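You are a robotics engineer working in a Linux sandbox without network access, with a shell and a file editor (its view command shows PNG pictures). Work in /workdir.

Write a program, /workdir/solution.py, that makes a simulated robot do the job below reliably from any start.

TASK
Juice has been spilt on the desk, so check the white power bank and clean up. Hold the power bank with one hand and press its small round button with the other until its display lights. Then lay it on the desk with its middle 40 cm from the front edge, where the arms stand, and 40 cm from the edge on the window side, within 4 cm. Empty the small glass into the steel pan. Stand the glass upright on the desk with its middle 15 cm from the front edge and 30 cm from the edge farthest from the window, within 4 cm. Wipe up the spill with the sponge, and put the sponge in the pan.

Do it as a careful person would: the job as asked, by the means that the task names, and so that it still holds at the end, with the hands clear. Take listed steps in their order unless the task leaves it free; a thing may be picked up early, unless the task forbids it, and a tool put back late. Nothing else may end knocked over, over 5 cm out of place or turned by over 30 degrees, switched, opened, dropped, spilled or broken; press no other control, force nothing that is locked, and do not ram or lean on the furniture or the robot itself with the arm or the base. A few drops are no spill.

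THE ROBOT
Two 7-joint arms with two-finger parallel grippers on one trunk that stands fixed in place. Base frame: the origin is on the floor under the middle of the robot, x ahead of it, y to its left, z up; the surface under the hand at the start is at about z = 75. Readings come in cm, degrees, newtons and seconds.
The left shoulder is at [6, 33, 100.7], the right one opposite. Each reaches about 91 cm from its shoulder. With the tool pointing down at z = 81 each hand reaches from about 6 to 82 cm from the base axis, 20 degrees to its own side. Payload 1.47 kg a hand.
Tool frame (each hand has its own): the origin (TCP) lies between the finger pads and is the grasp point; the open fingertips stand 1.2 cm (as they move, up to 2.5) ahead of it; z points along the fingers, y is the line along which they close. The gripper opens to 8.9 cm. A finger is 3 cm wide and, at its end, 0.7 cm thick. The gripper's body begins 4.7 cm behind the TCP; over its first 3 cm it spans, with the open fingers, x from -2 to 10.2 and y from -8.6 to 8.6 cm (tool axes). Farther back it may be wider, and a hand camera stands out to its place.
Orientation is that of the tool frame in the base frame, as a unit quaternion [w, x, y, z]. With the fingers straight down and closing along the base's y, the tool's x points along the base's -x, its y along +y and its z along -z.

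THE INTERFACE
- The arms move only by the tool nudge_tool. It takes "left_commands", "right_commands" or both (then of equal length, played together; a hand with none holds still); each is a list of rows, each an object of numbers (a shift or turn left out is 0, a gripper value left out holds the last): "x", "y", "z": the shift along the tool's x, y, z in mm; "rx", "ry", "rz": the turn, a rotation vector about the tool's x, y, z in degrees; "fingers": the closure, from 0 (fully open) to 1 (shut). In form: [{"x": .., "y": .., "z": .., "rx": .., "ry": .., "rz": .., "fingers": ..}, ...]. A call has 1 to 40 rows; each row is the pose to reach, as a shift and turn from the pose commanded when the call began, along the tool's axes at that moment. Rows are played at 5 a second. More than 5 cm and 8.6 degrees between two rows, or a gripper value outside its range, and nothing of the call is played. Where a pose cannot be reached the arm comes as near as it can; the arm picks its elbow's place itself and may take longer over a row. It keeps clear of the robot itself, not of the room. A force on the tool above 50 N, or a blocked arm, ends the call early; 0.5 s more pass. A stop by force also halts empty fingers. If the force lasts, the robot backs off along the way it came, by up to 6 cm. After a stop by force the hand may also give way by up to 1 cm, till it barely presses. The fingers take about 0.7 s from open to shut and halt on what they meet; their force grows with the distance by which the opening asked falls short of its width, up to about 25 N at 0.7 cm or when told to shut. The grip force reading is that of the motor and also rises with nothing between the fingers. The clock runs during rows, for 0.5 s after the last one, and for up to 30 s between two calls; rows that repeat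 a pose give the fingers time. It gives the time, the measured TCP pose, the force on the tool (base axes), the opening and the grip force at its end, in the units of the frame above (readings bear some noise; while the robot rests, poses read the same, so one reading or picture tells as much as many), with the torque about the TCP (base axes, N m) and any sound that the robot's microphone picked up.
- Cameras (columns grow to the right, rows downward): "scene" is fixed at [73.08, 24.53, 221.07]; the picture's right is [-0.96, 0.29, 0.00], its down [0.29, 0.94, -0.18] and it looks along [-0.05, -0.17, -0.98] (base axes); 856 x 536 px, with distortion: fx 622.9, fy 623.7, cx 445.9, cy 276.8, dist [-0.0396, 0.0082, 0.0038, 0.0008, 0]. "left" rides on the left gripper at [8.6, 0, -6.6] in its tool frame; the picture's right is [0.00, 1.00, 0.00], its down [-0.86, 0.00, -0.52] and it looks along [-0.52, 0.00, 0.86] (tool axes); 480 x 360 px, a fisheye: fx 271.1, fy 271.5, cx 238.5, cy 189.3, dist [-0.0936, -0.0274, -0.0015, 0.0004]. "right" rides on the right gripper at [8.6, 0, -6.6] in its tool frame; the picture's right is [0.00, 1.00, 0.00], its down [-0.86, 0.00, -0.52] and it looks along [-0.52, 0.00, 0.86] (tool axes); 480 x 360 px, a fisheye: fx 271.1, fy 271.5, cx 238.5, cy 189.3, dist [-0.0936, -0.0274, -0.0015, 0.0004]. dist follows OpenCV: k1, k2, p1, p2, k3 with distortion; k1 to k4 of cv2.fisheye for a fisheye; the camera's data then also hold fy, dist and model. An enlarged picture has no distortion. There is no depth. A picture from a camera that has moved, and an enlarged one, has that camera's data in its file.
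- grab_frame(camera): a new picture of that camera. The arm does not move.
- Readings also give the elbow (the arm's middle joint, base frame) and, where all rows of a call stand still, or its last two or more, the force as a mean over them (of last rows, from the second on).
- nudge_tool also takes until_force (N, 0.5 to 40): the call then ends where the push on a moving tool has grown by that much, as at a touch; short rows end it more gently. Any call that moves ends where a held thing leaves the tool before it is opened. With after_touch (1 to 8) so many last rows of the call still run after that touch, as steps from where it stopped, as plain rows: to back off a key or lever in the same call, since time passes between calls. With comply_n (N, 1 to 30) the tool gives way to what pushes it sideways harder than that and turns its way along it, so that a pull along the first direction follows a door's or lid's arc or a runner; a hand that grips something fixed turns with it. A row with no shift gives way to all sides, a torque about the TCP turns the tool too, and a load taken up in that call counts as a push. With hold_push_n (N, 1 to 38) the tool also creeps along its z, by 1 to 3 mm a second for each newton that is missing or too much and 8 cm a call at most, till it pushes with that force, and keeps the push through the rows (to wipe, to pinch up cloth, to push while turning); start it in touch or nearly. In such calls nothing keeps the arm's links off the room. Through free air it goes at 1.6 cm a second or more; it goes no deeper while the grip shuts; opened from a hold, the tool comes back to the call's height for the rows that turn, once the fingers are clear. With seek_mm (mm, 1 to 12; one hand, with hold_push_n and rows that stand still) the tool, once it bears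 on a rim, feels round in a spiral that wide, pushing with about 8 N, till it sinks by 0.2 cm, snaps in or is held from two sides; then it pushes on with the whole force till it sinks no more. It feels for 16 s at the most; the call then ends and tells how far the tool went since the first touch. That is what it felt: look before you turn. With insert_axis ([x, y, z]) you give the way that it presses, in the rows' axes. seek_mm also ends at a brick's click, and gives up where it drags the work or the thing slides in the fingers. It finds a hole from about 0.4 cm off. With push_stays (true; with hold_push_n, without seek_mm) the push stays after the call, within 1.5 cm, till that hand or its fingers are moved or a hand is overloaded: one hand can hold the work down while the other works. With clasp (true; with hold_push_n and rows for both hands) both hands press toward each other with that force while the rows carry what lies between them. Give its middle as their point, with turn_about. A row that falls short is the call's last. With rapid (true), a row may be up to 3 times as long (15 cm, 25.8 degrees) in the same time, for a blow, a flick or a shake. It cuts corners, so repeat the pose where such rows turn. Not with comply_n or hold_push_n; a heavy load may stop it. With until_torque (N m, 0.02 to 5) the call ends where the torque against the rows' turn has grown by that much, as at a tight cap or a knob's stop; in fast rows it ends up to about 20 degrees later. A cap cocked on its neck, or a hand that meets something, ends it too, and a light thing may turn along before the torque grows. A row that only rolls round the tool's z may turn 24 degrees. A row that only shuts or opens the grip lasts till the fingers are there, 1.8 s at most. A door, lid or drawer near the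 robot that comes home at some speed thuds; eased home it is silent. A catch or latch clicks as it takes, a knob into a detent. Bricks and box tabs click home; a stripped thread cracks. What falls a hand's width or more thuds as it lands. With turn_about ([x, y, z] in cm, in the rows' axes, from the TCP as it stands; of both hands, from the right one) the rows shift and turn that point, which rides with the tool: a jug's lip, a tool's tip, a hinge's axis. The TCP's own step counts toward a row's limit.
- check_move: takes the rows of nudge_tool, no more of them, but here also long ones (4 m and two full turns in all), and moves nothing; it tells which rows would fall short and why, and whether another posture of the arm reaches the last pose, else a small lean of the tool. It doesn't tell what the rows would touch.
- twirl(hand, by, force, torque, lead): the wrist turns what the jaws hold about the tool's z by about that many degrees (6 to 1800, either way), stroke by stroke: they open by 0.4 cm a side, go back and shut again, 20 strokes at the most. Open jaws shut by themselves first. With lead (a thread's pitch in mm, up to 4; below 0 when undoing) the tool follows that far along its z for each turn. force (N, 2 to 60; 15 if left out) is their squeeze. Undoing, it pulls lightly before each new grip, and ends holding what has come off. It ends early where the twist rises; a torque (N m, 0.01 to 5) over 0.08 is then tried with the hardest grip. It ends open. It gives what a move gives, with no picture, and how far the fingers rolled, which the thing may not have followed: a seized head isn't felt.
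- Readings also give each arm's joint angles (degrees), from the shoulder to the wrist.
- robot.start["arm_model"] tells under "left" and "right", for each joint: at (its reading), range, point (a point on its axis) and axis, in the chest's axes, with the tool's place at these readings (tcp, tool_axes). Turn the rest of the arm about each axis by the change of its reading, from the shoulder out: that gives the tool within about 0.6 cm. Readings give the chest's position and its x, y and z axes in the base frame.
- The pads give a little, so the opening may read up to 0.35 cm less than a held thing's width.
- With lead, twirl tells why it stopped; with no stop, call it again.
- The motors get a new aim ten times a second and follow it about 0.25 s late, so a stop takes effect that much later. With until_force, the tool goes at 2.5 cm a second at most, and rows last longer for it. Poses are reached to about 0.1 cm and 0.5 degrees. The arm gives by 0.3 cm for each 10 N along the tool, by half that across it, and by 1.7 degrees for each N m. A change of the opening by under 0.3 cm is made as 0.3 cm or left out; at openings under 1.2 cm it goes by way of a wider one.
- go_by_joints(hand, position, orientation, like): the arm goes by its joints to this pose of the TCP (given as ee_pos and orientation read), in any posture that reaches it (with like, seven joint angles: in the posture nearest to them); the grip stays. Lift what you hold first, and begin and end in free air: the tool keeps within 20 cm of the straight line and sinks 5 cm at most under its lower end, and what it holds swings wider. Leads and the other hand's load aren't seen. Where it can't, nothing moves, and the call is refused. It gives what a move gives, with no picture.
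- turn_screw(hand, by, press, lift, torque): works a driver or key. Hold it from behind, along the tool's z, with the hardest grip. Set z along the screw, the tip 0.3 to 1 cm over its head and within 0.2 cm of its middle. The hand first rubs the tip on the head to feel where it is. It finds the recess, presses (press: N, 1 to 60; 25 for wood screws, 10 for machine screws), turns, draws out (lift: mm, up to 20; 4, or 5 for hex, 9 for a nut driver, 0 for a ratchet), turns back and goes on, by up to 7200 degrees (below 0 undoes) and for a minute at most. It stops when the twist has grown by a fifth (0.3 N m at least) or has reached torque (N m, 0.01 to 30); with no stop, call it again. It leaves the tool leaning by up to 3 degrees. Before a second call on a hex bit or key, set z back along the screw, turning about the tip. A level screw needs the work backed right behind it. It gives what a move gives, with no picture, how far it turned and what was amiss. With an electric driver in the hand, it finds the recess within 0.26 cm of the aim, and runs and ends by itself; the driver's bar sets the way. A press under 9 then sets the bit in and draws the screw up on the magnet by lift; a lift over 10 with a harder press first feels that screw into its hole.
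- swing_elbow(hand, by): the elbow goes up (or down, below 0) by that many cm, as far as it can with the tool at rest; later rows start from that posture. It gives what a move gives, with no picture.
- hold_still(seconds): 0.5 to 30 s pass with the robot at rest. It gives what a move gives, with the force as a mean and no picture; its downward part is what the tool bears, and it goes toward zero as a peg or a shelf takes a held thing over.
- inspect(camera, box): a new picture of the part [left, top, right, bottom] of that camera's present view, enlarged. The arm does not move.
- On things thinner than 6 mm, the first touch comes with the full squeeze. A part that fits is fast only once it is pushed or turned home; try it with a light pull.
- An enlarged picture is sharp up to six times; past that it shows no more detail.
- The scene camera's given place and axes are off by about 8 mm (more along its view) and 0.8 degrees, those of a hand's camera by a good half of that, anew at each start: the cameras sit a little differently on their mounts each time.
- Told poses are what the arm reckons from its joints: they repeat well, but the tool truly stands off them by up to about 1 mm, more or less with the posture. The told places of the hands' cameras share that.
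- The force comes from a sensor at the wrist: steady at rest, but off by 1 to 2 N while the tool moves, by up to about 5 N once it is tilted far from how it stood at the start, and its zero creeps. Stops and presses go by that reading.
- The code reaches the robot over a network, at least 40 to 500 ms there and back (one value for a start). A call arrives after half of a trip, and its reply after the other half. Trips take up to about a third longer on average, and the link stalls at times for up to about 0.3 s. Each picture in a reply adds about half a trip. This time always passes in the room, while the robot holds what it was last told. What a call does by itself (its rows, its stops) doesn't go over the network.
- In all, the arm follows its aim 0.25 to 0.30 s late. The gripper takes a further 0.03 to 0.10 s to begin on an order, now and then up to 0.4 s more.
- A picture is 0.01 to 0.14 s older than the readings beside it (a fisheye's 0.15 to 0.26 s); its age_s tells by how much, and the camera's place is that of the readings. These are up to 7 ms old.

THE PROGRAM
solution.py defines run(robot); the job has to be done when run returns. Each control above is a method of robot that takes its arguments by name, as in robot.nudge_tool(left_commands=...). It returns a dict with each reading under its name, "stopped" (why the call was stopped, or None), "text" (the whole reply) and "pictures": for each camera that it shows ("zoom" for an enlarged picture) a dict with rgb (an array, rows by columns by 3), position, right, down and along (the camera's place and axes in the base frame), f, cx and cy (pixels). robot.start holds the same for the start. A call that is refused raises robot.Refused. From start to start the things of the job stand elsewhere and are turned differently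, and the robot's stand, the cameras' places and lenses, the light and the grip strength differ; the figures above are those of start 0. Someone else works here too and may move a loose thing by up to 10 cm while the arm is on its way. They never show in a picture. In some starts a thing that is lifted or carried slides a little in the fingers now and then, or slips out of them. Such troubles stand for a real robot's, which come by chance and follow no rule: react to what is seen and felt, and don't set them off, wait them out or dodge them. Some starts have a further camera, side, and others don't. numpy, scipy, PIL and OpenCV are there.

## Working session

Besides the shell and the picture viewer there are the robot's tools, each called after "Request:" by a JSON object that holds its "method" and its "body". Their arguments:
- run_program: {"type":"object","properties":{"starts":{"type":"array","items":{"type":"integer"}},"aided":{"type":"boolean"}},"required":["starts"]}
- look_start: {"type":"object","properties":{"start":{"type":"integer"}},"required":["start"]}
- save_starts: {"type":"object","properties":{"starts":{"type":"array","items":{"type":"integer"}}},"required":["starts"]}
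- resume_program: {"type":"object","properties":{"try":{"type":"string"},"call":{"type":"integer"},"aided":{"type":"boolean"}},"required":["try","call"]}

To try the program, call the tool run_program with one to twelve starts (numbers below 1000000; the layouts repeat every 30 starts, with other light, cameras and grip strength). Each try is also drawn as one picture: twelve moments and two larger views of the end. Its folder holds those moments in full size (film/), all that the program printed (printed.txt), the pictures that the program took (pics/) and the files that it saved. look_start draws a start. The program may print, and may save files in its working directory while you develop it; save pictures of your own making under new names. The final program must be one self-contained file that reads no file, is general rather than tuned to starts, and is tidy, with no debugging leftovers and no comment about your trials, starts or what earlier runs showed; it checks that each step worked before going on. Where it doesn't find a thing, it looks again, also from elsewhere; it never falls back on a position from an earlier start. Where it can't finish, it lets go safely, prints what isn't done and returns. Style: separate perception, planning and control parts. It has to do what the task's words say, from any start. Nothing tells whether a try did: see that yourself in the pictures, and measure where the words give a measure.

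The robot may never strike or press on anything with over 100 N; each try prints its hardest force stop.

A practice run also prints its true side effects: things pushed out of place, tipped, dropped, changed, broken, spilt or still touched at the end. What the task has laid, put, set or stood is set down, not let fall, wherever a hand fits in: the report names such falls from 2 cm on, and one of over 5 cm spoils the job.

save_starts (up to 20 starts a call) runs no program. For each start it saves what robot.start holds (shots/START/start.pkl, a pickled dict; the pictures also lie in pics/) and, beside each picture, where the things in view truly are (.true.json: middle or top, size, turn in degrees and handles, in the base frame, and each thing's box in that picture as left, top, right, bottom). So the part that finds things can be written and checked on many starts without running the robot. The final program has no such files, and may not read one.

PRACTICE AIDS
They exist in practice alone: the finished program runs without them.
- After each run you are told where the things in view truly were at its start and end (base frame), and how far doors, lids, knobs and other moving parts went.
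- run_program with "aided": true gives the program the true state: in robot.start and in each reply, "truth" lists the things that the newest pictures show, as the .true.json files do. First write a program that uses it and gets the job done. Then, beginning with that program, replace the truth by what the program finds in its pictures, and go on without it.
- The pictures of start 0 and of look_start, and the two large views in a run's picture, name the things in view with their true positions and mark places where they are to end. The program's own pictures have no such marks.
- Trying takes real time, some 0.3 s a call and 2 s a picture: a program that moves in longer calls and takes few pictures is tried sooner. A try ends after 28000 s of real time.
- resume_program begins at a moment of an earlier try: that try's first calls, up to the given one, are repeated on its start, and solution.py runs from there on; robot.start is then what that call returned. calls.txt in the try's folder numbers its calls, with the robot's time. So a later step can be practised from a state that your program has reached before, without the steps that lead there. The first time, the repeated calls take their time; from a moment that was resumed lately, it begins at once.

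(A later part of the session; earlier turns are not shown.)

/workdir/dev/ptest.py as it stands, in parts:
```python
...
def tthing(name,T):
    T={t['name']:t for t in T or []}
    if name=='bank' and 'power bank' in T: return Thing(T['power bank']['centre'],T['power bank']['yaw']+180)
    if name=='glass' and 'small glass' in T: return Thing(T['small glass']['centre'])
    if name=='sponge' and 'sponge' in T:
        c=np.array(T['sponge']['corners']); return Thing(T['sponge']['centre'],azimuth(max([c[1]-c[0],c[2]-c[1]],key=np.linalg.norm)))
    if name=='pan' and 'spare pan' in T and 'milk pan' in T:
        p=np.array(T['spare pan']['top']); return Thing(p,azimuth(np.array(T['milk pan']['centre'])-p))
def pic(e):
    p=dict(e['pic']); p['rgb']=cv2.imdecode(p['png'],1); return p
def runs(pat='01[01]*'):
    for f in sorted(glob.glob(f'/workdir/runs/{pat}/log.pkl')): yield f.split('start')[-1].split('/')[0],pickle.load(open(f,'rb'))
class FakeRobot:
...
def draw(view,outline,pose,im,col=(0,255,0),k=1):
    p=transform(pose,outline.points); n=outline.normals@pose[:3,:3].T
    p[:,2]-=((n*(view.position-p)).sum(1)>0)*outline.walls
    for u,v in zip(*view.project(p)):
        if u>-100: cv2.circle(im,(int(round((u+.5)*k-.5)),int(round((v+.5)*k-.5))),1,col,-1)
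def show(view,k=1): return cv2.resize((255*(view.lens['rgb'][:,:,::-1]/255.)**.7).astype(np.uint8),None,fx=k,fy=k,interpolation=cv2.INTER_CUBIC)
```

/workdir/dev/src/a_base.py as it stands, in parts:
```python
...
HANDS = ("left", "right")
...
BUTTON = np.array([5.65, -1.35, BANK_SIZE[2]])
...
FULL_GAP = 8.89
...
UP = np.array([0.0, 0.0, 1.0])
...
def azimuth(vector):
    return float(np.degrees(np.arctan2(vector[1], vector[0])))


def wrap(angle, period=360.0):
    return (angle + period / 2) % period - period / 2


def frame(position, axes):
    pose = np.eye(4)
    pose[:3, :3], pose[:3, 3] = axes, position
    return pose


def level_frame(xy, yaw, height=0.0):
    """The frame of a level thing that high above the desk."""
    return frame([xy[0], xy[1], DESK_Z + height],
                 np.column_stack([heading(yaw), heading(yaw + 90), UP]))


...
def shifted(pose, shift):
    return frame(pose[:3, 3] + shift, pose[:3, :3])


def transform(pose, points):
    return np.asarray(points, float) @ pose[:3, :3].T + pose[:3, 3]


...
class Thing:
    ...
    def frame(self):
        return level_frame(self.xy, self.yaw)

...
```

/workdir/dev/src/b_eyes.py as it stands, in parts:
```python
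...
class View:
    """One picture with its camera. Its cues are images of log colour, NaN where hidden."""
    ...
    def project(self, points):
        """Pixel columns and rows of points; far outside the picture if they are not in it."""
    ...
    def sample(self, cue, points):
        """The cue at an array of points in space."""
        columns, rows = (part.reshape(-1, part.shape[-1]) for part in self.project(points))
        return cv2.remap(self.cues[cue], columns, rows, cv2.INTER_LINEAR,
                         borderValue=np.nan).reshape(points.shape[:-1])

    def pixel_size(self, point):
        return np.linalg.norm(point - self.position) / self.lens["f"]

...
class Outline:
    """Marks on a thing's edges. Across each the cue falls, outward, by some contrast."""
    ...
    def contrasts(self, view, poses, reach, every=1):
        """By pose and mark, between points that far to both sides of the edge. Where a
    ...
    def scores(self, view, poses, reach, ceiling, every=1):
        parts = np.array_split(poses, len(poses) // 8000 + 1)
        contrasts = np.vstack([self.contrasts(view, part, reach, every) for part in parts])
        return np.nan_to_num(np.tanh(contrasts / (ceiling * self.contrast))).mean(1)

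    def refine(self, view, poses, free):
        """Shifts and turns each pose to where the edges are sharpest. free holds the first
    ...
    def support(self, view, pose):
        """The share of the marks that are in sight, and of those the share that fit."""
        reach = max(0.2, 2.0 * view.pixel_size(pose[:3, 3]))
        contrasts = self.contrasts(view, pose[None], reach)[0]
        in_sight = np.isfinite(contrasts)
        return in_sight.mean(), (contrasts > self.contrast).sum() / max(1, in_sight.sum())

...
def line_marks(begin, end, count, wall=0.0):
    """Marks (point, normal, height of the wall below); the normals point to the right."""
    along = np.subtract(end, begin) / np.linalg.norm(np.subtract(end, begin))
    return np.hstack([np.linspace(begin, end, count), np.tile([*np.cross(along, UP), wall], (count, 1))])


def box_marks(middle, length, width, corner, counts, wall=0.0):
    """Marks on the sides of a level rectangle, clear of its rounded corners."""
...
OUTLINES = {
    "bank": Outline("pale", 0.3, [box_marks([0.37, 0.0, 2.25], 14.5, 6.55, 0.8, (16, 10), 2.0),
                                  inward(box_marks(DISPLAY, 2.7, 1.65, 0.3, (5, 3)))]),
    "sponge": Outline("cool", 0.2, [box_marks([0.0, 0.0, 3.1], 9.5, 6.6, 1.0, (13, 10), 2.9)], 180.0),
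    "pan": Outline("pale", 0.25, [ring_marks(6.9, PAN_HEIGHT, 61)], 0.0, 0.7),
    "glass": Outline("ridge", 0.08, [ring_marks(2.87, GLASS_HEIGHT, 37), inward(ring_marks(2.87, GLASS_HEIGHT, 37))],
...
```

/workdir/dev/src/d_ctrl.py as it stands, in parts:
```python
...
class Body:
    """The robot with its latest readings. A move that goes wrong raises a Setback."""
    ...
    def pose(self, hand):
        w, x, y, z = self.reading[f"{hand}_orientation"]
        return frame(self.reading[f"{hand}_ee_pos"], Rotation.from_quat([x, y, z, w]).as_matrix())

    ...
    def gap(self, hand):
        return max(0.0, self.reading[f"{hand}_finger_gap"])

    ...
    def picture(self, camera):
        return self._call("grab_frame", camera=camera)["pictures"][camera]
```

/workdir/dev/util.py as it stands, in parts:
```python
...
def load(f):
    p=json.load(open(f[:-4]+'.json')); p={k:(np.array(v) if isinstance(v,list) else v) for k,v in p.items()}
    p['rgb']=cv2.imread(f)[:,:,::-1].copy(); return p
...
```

View /tmp/a.png

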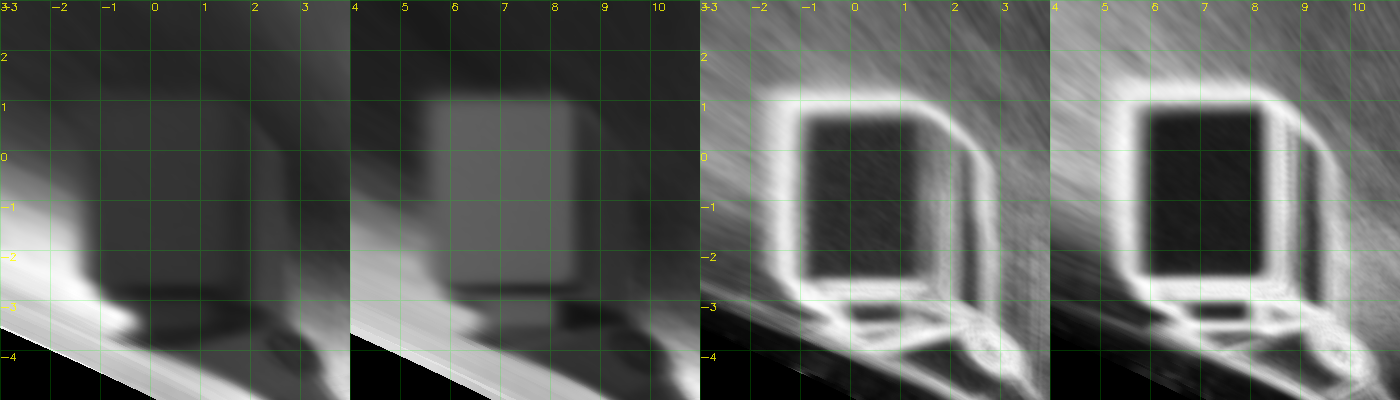

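```bash
cd /workdir/dev; cat >> src/b_eyes.py <<'E'


class Mount:
    """How a hand's camera really sits. It is told by where the open fingers show, whose
    edges stay put from picture to picture while those of the room do not."""

    PAD_AXES = frame([0.0, 0.0, 0.0], [[1.0, 0.0, 0.0], [0.0, 0.0, -1.0], [0.0, 1.0, 0.0]])
    PADS = Outline("edge", 0.02, [
        marks for side in (-1, 1) for marks in (
            box_marks([0.05, -0.83, side * FULL_GAP / 2], 2.9, 3.85, 0.4, (8, 10)),
            line_marks([1.5, -1.7, side * 5.33], [1.5, 0.6, side * 5.33], 8))], span=(0.0, -4.0))

    def __init__(self):
        self.edges, self.correction = [], np.zeros(3)

    def learn(self, picture, tool):
        view = View(picture)
        logs = cv2.GaussianBlur(np.log(picture["rgb"].astype(np.float32) + 8), (0, 0), 1.2)
        slopes = np.sqrt((np.array(np.gradient(logs, axis=(0, 1))) ** 2).sum((0, 3)))
        self.edges.append(np.tanh(slopes / 0.12) * 0.12)
        view.cues["edge"] = np.mean(self.edges, axis=0)
        told = tool @ self.PAD_AXES
        poses = np.array([shifted(told, shift) for shift in product(np.arange(-1.4, 1.5, 0.2), repeat=3)])
        best = poses[np.argsort(-self.PADS.scores(view, poses, 0.15, 4.0))[:8]]
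        found = self.PADS.refine(view, best, (0.1, 0.1, 0.1, 0, 0, 0))
        self.correction = view.axes @ (told[:3, 3] - found[:3, 3])
E
cat >> ptest.py <<'E'
def mounts(D,upto=99,verbose=False):
    b=Body(FakeRobot(D['start'])); M={h:Mount() for h in HANDS}; out={h:[] for h in HANDS}
    for h in HANDS: M[h].learn(D['start']['pictures'][h],b.pose(h)); out[h].append(M[h].correction)
    for e in D['log'][:upto]:
        b.reading=e['reading']; h=e['cam']
        if b.gap(h)>8.8 and e['where'].endswith('look_at'): M[h].learn(pic(e),b.pose(h)); out[h].append(M[h].correction)
    return {h:np.array(o) for h,o in out.items()}
E
cat > /tmp/t.py <<'E'
exec(open('ptest.py').read())
C={}
for s,D in runs():
    t0=time.time(); m=mounts(D); C[s]={h:m[h][-1] for h in HANDS}
    for h in HANDS: print(s,h,m[h][-1],'dev',np.linalg.norm(m[h]-m[h][-1],axis=1)[:5],round(time.time()-t0,1))
pickle.dump(C,open('/tmp/corr.pkl','wb'))
E
python3 /tmp/t.py
cat > /tmp/t2.py <<'E'
exec(open('ptest.py').read())
C=pickle.load(open('/tmp/corr.pkl','rb'))
IDX={'bank':[1,2,3,4,5,12],'glass':[0,14,15,16,17,23],'pan':[0,13,24,34],'sponge':[0,26,27,28,29,34]}
DS=[(s,D) for s,D in runs() if len(D['log'])==35]
for name in IDX:
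  o=OUTLINES[name]
  for i in IDX[name]:
    R=[];t0=time.time()
    for s,D in DS:
        e=D['log'][i]; t=tthing(name,e['truth'])
        if not t: continue
        v=View(pic(e),C[s][e['cam']])
        P=o.refine(v,t.frame[None],(.4,.4,0,0,0,3 if o.period else 0)); Pz=o.refine(v,P[None],(.3,.3,.6,0,0,1 if o.period else 0))
        ax=v.axes[0]*[1,1,0]; ax/=np.linalg.norm(ax); ay=np.cross(UP,ax)
        d=P[:3,3]-t.frame[:3,3]
        R.append([d@ax,d@ay,*(t.frame[:3,:2].T@d),Pz[2,3]-75,wrap(azimuth(P[:3,0])-t.yaw,o.period) if o.period else 0,*o.support(v,P)])
    R=np.array(R); print(name,i,'cam r/up, own x/y, dz, yaw: mean',R[:,:6].mean(0),'sd',R[:,:6].std(0),'fit',R[:,7].min().round(2),R[:,7].mean().round(2))
E
python3 /tmp/t2.py
```

```text
0 left [0.25 0.16 0.24] dev [0.17 0.03 0.02 0.06 0.1 ] 0.5
0 right [-0.29 -0.08 -0.08] dev [0.16 0.06 0.09 0.  ] 0.5
1 left [-0.03  0.21  0.41] dev [0.19 0.08 0.1  0.03 0.07] 0.5
1 right [-0.01 -0.26 -0.27] dev [0.17 0.05 0.05 0.  ] 0.5
12 left [ 0.51  0.1  -0.73] dev [0.21 0.09 0.1  0.12 0.09] 0.4
12 right [-0.1  -0.33 -0.  ] dev [0.16 0.05 0.  ] 0.4
13 left [ 0.36 -0.25  0.41] dev [0.19 0.16 0.11 0.15 0.18] 0.5
13 right [ 0.15 -0.01  0.05] dev [0.19 0.04 0.01 0.  ] 0.5
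16 left [-0.52  0.29 -0.23] dev [0.24 0.07 0.08 0.06 0.04] 0.6
16 right [ 0.02 -0.07 -0.14] dev [0.24 0.06 0.07 0.06 0.59] 0.6
17 left [-0.09  0.    0.31] dev [0.35 0.37 0.16 0.18 0.1 ] 0.5
17 right [ 0.53  0.   -0.  ] dev [0.11 0.11 0.12 0.11 0.14] 0.5
2 left [ 0.41  0.87 -0.64] dev [0.22 0.93 0.1  0.1  0.04] 0.5
2 right [ 0.49  0.02 -0.06] dev [0.14 0.03 0.04 0.  ] 0.5
21 left [-0.04 -0.05 -0.33] dev [0.26 0.1  0.12 0.13 0.12] 0.5
21 right [-0.19  0.23 -0.18] dev [0.12 0.03 0.05 0.  ] 0.5
23 left [-0.04  0.43 -0.58] dev [0.36 0.15 0.09 0.12 0.11] 0.5
23 right [-0.57  0.49 -0.58] dev [0.17 0.03 0.04 0.  ] 0.5
27 left [ 0.22 -0.09  0.01] dev [0.31 0.11 0.06 0.14 0.05] 0.6
27 right [-0.14 -0.04  0.32] dev [0.2  0.08 0.16 0.05 0.  ] 0.6
28 left [ 0.13 -0.45 -0.17] dev [0.3  0.15 0.1  0.05 0.06] 0.5
28 right [ 0.18 -0.29 -1.61] dev [0.93 0.99 1.02 0.  ] 0.5
3 left [0.37 0.08 1.01] dev [0.23 0.05 0.03 0.64 0.63] 0.5
3 right [ 0.2   0.2  -0.44] dev [0.17 0.07 0.07 0.  ] 0.5
4 left [-0.74 -0.2   0.67] dev [0.23 0.06 0.05 0.08 0.08] 0.5
4 right [-0.06 -0.23 -0.47] dev [0.07 0.05 0.06 0.  ] 0.5
bank 1 cam r/up, own x/y, dz, yaw: mean [0.08 0.21 0.15 0.14 0.46 1.13] sd [0.25 0.29 0.22 0.32 0.69 0.55] fit 0.84 0.98
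bank 2 cam r/up, own x/y, dz, yaw: mean [0.06 0.2  0.11 0.05 0.44 1.17] sd [0.24 0.18 0.26 0.23 0.28 0.58] fit 0.78 0.96
bank 3 cam r/up, own x/y, dz, yaw: mean [ 0.04  0.11 -0.09  0.05  0.06  0.51] sd [0.18 0.2  0.21 0.18 0.13 0.52] fit 0.74 0.87
bank 4 cam r/up, own x/y, dz, yaw: mean [ 0.03  0.07 -0.01  0.07  0.03  0.43] sd [0.18 0.34 0.35 0.17 0.11 0.48] fit 0.71 0.79
bank 5 cam r/up, own x/y, dz, yaw: mean [ 0.13 -0.03  0.05  0.12  0.01  0.4 ] sd [0.27 0.24 0.24 0.27 0.16 0.52] fit 0.43 0.65
bank 12 cam r/up, own x/y, dz, yaw: mean [-0.04  0.21  0.19 -0.08  0.26  0.98] sd [0.12 0.2  0.18 0.16 0.36 0.53] fit 0.74 0.94
glass 0 cam r/up, own x/y, dz, yaw: mean [-0.08  0.11  0.12  0.06 -0.83  0.  ] sd [0.15 0.23 0.21 0.17 0.33 0.  ] fit 0.22 0.89
glass 14 cam r/up, own x/y, dz, yaw: mean [-0.04  0.08  0.08  0.03 -0.5   0.  ] sd [0.07 0.09 0.09 0.07 0.07 0.  ] fit 1.0 1.0
glass 15 cam r/up, own x/y, dz, yaw: mean [ 0.    0.07  0.03  0.03 -0.31  0.  ] sd [0.1  0.11 0.1  0.12 0.07 0.  ] fit 1.0 1.0
glass 16 cam r/up, own x/y, dz, yaw: mean [ 0.02  0.04  0.06 -0.01 -0.19  0.  ] sd [0.1  0.11 0.09 0.11 0.09 0.  ] fit 1.0 1.0
glass 17 cam r/up, own x/y, dz, yaw: mean [ 0.04  0.04  0.05 -0.02 -0.06  0.  ] sd [0.11 0.13 0.11 0.14 0.06 0.  ] fit 0.99 1.0
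glass 23 cam r/up, own x/y, dz, yaw: mean [-0.04  0.07  0.07  0.04 -0.55  0.  ] sd [0.08 0.12 0.11 0.08 0.06 0.  ] fit 0.99 1.0
pan 0 cam r/up, own x/y, dz, yaw: mean [-0.03 -0.02 -0.02 -0.01  0.75  0.  ] sd [0.12 0.39 0.24 0.34 0.69 0.  ] fit 0.84 0.91
pan 13 cam r/up, own x/y, dz, yaw: mean [ 0.    0.04 -0.01  0.    0.42  0.  ] sd [0.07 0.11 0.1  0.1  0.12 0.  ] fit 0.69 0.86
pan 24 cam r/up, own x/y, dz, yaw: mean [ 0.02  0.07  0.01 -0.03  0.49  0.  ] sd [0.06 0.12 0.11 0.09 0.11 0.  ] fit 0.84 0.86
pan 34 cam r/up, own x/y, dz, yaw: mean [-0.    0.05 -0.01  0.01  0.48  0.  ] sd [0.06 0.11 0.1  0.09 0.13 0.  ] fit 0.84 0.86
sponge 0 cam r/up, own x/y, dz, yaw: mean [-0.11  0.15 -0.08 -0.03  0.3   0.28] sd [0.19 0.26 0.25 0.26 0.47 0.66] fit 0.65 0.93
sponge 26 cam r/up, own x/y, dz, yaw: mean [-0.06  0.13 -0.06  0.01  0.18  0.16] sd [0.05 0.12 0.11 0.14 0.15 0.31] fit 1.0 1.0
sponge 27 cam r/up, own x/y, dz, yaw: mean [-0.03  0.1  -0.1  -0.03  0.06  0.19] sd [0.11 0.14 0.14 0.11 0.11 0.39] fit 0.93 0.99
sponge 28 cam r/up, own x/y, dz, yaw: mean [-0.02  0.08 -0.08 -0.02  0.05  0.15] sd [0.11 0.09 0.09 0.11 0.06 0.33] fit 0.89 0.98
sponge 29 cam r/up, own x/y, dz, yaw: mean [-0.01  0.06 -0.06 -0.01 -0.05  0.15] sd [0.1  0.1  0.1  0.1  0.03 0.32] fit 0.72 0.95
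sponge 34 cam r/up, own x/y, dz, yaw: mean [-0.06  0.13 -0.13 -0.06 -0.42  0.15] sd [0.05 0.11 0.11 0.05 0.18 0.4 ] fit 0.98 1.0
```

```bash
cd /workdir/dev; cat > /tmp/t.py <<'E'
exec(open('ptest.py').read())
ims=[]
for s,D in runs():
    for h,upto in {'28':[('right',99)],'2':[('left',1)],'3':[('left',99),('left',15)],'16':[('right',99)],'13':[('left',99)]}.get(s,[]):
        b=Body(FakeRobot(D['start'])); M=Mount(); p=D['start']['pictures'][h]; M.learn(p,b.pose(h))
        for e in D['log'][:upto]:
            if e['cam']==h and e['where'].endswith('look_at'): b.reading=e['reading']; p=pic(e); M.learn(p,b.pose(h))
        v=View(p,M.correction); im=cv2.resize(np.dstack([np.mean(M.edges,0)/.12*255]*3).astype(np.uint8),None,fx=2,fy=2)
        draw(v,M.PADS,b.pose(h)@M.PAD_AXES,im,(0,0,255),2); cv2.putText(im,f'{s} {h} {M.correction}',(300,500),0,.6,(0,255,255)); ims.append(im[440:])
cv2.imwrite('/tmp/a.png',np.vstack([np.hstack(ims[i:i+2]) for i in (0,2,4)]))
E
python3 /tmp/t.py
```

```text
(no output)
```

View /tmp/a.png

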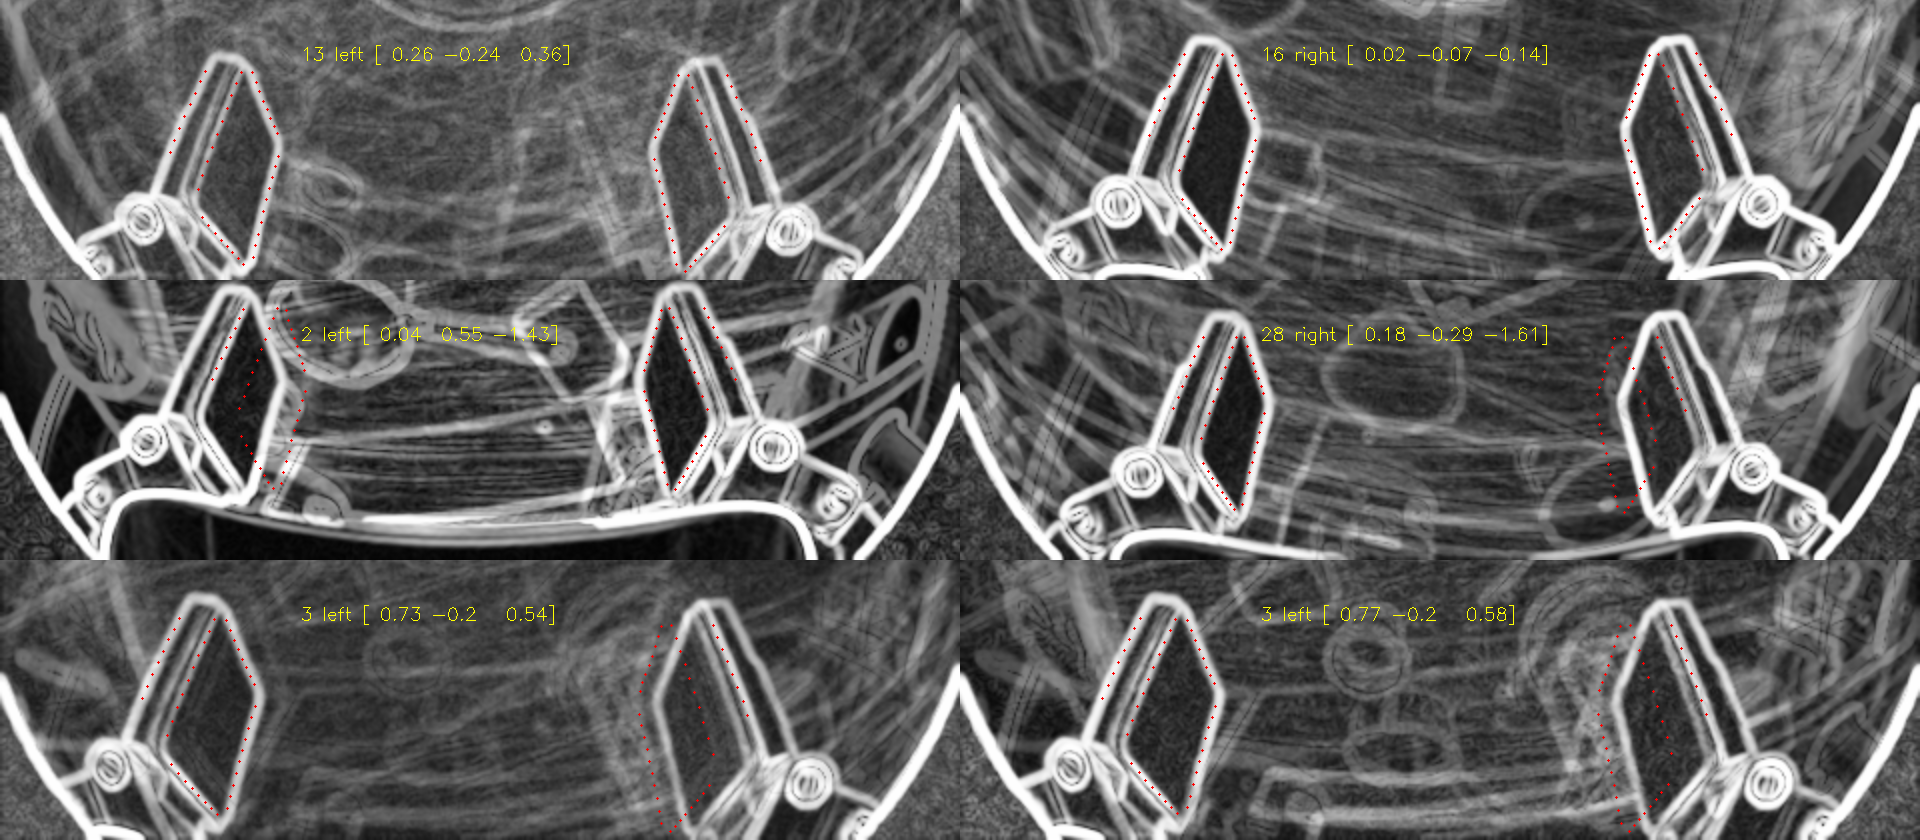

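```bash
cd /workdir/dev; python3 - <<'E'
s=open('src/b_eyes.py').read()
i=s.index('class Mount:')
s=s[:i]+'''class Mount:
    """How a hand's camera really sits. It is told by where the open fingers show, whose
    edges stay put from picture to picture while those of the room do not."""

    def __init__(self):
        self.edges, self.correction = [], np.zeros(3)
        pad = box_marks([0.05, -0.83, FULL_GAP / 2], 2.9, 3.85, 0.4, (6, 8))
        back = line_marks([1.5, -1.7, 5.33], [1.5, 0.6, 5.33], 8)
        face = box_marks([0.05, -0.83, FULL_GAP / 2], 1.2, 2.4, 0.2, (2, 3))
        self.rims, self.faces = (np.vstack([marks[:, [0, 2, 1]] * [1, side, 1] for side in (-1, 1)])
                                 for marks in (np.vstack([pad, back]), face))

    def learn(self, picture, tool):
        view = View(picture)
        logs = cv2.GaussianBlur(np.log(picture["rgb"].astype(np.float32) + 8), (0, 0), 1.5)
        slopes = np.sqrt((np.array(np.gradient(logs, axis=(0, 1))) ** 2).sum((0, 3)))
        self.edges.append(np.tanh(slopes / 0.08))
        view.cues["edge"] = np.mean(self.edges, axis=0)
        best = np.zeros(3)
        for step, count in ((0.12, 12), (0.03, 4)):
            trials = best + step * (np.indices([2 * count + 1] * 3).reshape(3, -1).T - count)
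            rims, faces = (np.nanmean(view.sample("edge", transform(tool, points)
                                                  - (trials @ view.axes)[:, None]), axis=1)
                           for points in (self.rims, self.faces))
            best = trials[np.nanargmax(rims - 0.3 * faces)]
        self.correction = best
'''
open('src/b_eyes.py','w').write(s)
E
cat > /tmp/t.py <<'E'
exec(open('ptest.py').read())
C={}
for s,D in runs():
    t0=time.time(); m=mounts(D); C[s]={h:m[h][-1] for h in HANDS}
    print(s,*[f'{m[h][-1]} dev {np.linalg.norm(m[h]-m[h][-1],axis=1)[:3]}' for h in HANDS],round(time.time()-t0,1))
pickle.dump(C,open('/tmp/corr.pkl','wb'))
E
python3 /tmp/t.py; python3 /tmp/t2.py
```

```text
0 [0.24 0.18 0.24] dev [0.19 0.03 0.  ] [-0.3  -0.03 -0.09] dev [0.16 0.04 0.03] 0.7
1 [-0.03  0.12  0.6 ] dev [0.18 0.15 0.15] [ 0.   -0.21 -0.27] dev [0.18 0.03 0.03] 0.7
12 [ 0.51  0.12 -0.72] dev [0.18 0.08 0.07] [-0.09 -0.27 -0.03] dev [0.23 0.07 0.  ] 0.6
13 [ 0.36 -0.21  0.42] dev [0.19 0.16 0.09] [0.15 0.03 0.06] dev [0.22 0.03 0.  ] 0.7
16 [-0.51  0.33 -0.24] dev [0.26 0.07 0.06] [ 0.03 -0.03 -0.12] dev [0.21 0.04 0.05] 0.8
17 [-0.09  0.03  0.33] dev [0.34 0.14 0.17] [0.54 0.03 0.  ] dev [0.14 0.11 0.11] 0.6
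2 [ 0.39  0.9  -0.63] dev [0.25 0.04 0.09] [ 0.48  0.06 -0.06] dev [0.13 0.04 0.04] 0.7
21 [-0.03  0.   -0.33] dev [0.31 0.09 0.09] [-0.18  0.24 -0.18] dev [0.14 0.05 0.07] 0.6
23 [-0.03  0.45 -0.57] dev [0.37 0.15 0.09] [-0.57  0.51 -0.57] dev [0.13 0.04 0.04] 0.6
27 [ 0.24 -0.06  0.  ] dev [0.36 0.14 0.07] [-0.15  0.    0.3 ] dev [0.18 0.07 0.18] 0.7
28 [ 0.12 -0.45 -0.18] dev [0.28 0.21 0.24] [-0.24  0.12 -0.75] dev [0.29 0.09 0.05] 0.6
3 [0.39 0.09 0.99] dev [0.25 0.22 0.03] [ 0.18  0.24 -0.42] dev [0.16 0.05 0.07] 0.7
4 [-0.72 -0.15  0.69] dev [0.3  0.18 0.07] [-0.06 -0.18 -0.48] dev [0.1  0.04 0.07] 0.7
bank 1 cam r/up, own x/y, dz, yaw: mean [0.07 0.1  0.12 0.07 0.39 1.17] sd [0.25 0.19 0.21 0.23 0.59 0.61] fit 0.82 0.98
bank 2 cam r/up, own x/y, dz, yaw: mean [ 0.    0.11  0.04 -0.01  0.36  0.98] sd [0.12 0.1  0.16 0.09 0.08 0.47] fit 0.91 0.98
bank 3 cam r/up, own x/y, dz, yaw: mean [-0.   -0.03  0.02  0.01  0.08  0.46] sd [0.12 0.16 0.16 0.12 0.13 0.55] fit 0.75 0.88
bank 4 cam r/up, own x/y, dz, yaw: mean [-0.01 -0.13  0.16  0.03  0.03  0.47] sd [0.1  0.36 0.35 0.09 0.09 0.53] fit 0.71 0.79
bank 5 cam r/up, own x/y, dz, yaw: mean [ 0.04 -0.17  0.16  0.04  0.01  0.54] sd [0.19 0.2  0.21 0.19 0.15 0.69] fit 0.37 0.59
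bank 12 cam r/up, own x/y, dz, yaw: mean [-0.06  0.11  0.12 -0.    0.17  0.83] sd [0.12 0.08 0.1  0.1  0.26 0.5 ] fit 0.91 0.96
glass 0 cam r/up, own x/y, dz, yaw: mean [-0.07  0.1   0.11  0.06 -0.9   0.  ] sd [0.15 0.26 0.24 0.18 0.27 0.  ] fit 0.22 0.89
glass 14 cam r/up, own x/y, dz, yaw: mean [-0.03  0.06  0.06  0.02 -0.52  0.  ] sd [0.08 0.1  0.09 0.09 0.08 0.  ] fit 1.0 1.0
glass 15 cam r/up, own x/y, dz, yaw: mean [ 0.01  0.06  0.02  0.04 -0.33  0.  ] sd [0.1  0.13 0.1  0.14 0.09 0.  ] fit 1.0 1.0
glass 16 cam r/up, own x/y, dz, yaw: mean [ 0.02  0.03  0.03 -0.01 -0.23  0.  ] sd [0.1  0.13 0.1  0.13 0.09 0.  ] fit 1.0 1.0
glass 17 cam r/up, own x/y, dz, yaw: mean [ 0.05  0.03  0.03 -0.01 -0.09  0.  ] sd [0.11 0.14 0.11 0.15 0.07 0.  ] fit 0.99 1.0
glass 23 cam r/up, own x/y, dz, yaw: mean [-0.04  0.05  0.05  0.04 -0.57  0.  ] sd [0.08 0.13 0.12 0.09 0.04 0.  ] fit 0.99 1.0
pan 0 cam r/up, own x/y, dz, yaw: mean [-0.03 -0.04 -0.02 -0.    0.79  0.  ] sd [0.13 0.4  0.25 0.34 0.62 0.  ] fit 0.87 0.92
pan 13 cam r/up, own x/y, dz, yaw: mean [ 0.01  0.03 -0.   -0.01  0.39  0.  ] sd [0.06 0.14 0.12 0.09 0.08 0.  ] fit 0.85 0.88
pan 24 cam r/up, own x/y, dz, yaw: mean [ 0.03  0.05  0.01 -0.04  0.47  0.  ] sd [0.05 0.13 0.12 0.09 0.12 0.  ] fit 0.85 0.87
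pan 34 cam r/up, own x/y, dz, yaw: mean [-0.    0.03 -0.01 -0.    0.47  0.  ] sd [0.05 0.12 0.1  0.09 0.13 0.  ] fit 0.84 0.87
sponge 0 cam r/up, own x/y, dz, yaw: mean [-0.12  0.14 -0.08 -0.03  0.21  0.21] sd [0.17 0.27 0.25 0.25 0.36 0.65] fit 0.65 0.93
sponge 26 cam r/up, own x/y, dz, yaw: mean [-0.05  0.11 -0.05  0.01  0.19  0.14] sd [0.05 0.12 0.1  0.14 0.12 0.39] fit 1.0 1.0
sponge 27 cam r/up, own x/y, dz, yaw: mean [-0.02  0.07 -0.07 -0.02  0.05  0.15] sd [0.1  0.15 0.15 0.1  0.1  0.39] fit 1.0 1.0
sponge 28 cam r/up, own x/y, dz, yaw: mean [-0.02  0.06 -0.06 -0.02  0.04  0.11] sd [0.11 0.1  0.1  0.11 0.09 0.34] fit 0.96 0.99
sponge 29 cam r/up, own x/y, dz, yaw: mean [-0.    0.03 -0.03 -0.   -0.06  0.14] sd [0.11 0.11 0.11 0.11 0.06 0.35] fit 0.63 0.94
sponge 34 cam r/up, own x/y, dz, yaw: mean [-0.05  0.11 -0.11 -0.05 -0.45  0.19] sd [0.05 0.12 0.12 0.05 0.2  0.44] fit 0.98 1.0
```

```bash
cd /workdir/dev; cat >> ptest.py <<'E'
def draw2(view,o,pose,im,k=1):
    p=transform(pose,o.points); n=o.normals@pose[:3,:3].T
    p[:,2]-=((n*(view.position-p)).sum(1)>0)*o.walls
    c=o.contrasts(view,pose[None],max(0.2,2*view.pixel_size(pose[:3,3])))[0]
    for u,v,cc in zip(*view.project(p),c):
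        if u>-100: cv2.circle(im,(int(round((u+.5)*k-.5)),int(round((v+.5)*k-.5))),2,(255,128,0) if np.isnan(cc) else (0,255,0) if cc>o.contrast else (0,0,255),-1)
def tile(ims,cols,out='/tmp/a.png'):
    ims=list(ims)
    while len(ims)%cols: ims.append(np.zeros_like(ims[0]))
    cv2.imwrite(out,np.vstack([np.hstack(ims[i:i+cols]) for i in range(0,len(ims),cols)]))
E
cat > /tmp/t.py <<'E'
exec(open('ptest.py').read())
C=pickle.load(open('/tmp/corr.pkl','rb')); ims=[]
for s,D in runs():
    if s not in('1','21'): continue
    for i in (3,4,7,10):
        e=D['log'][i]; t=tthing('bank',e['truth']); v=View(pic(e),C[s][e['cam']]); z=[x for x in e['truth'] if x['name']=='power bank'][0]['centre'][2]-76.2
        P=level_frame(t.xy,t.yaw,z); im=show(v); draw2(v,OUTLINES['bank'],P,im)
        u,w=v.project(transform(P,[BUTTON])); cv2.circle(im,(int(u[0]),int(w[0])),2,(255,0,255),-1); ims.append(im)
tile(ims,4)
E
python3 /tmp/t.py
```

```text
(no output)
```

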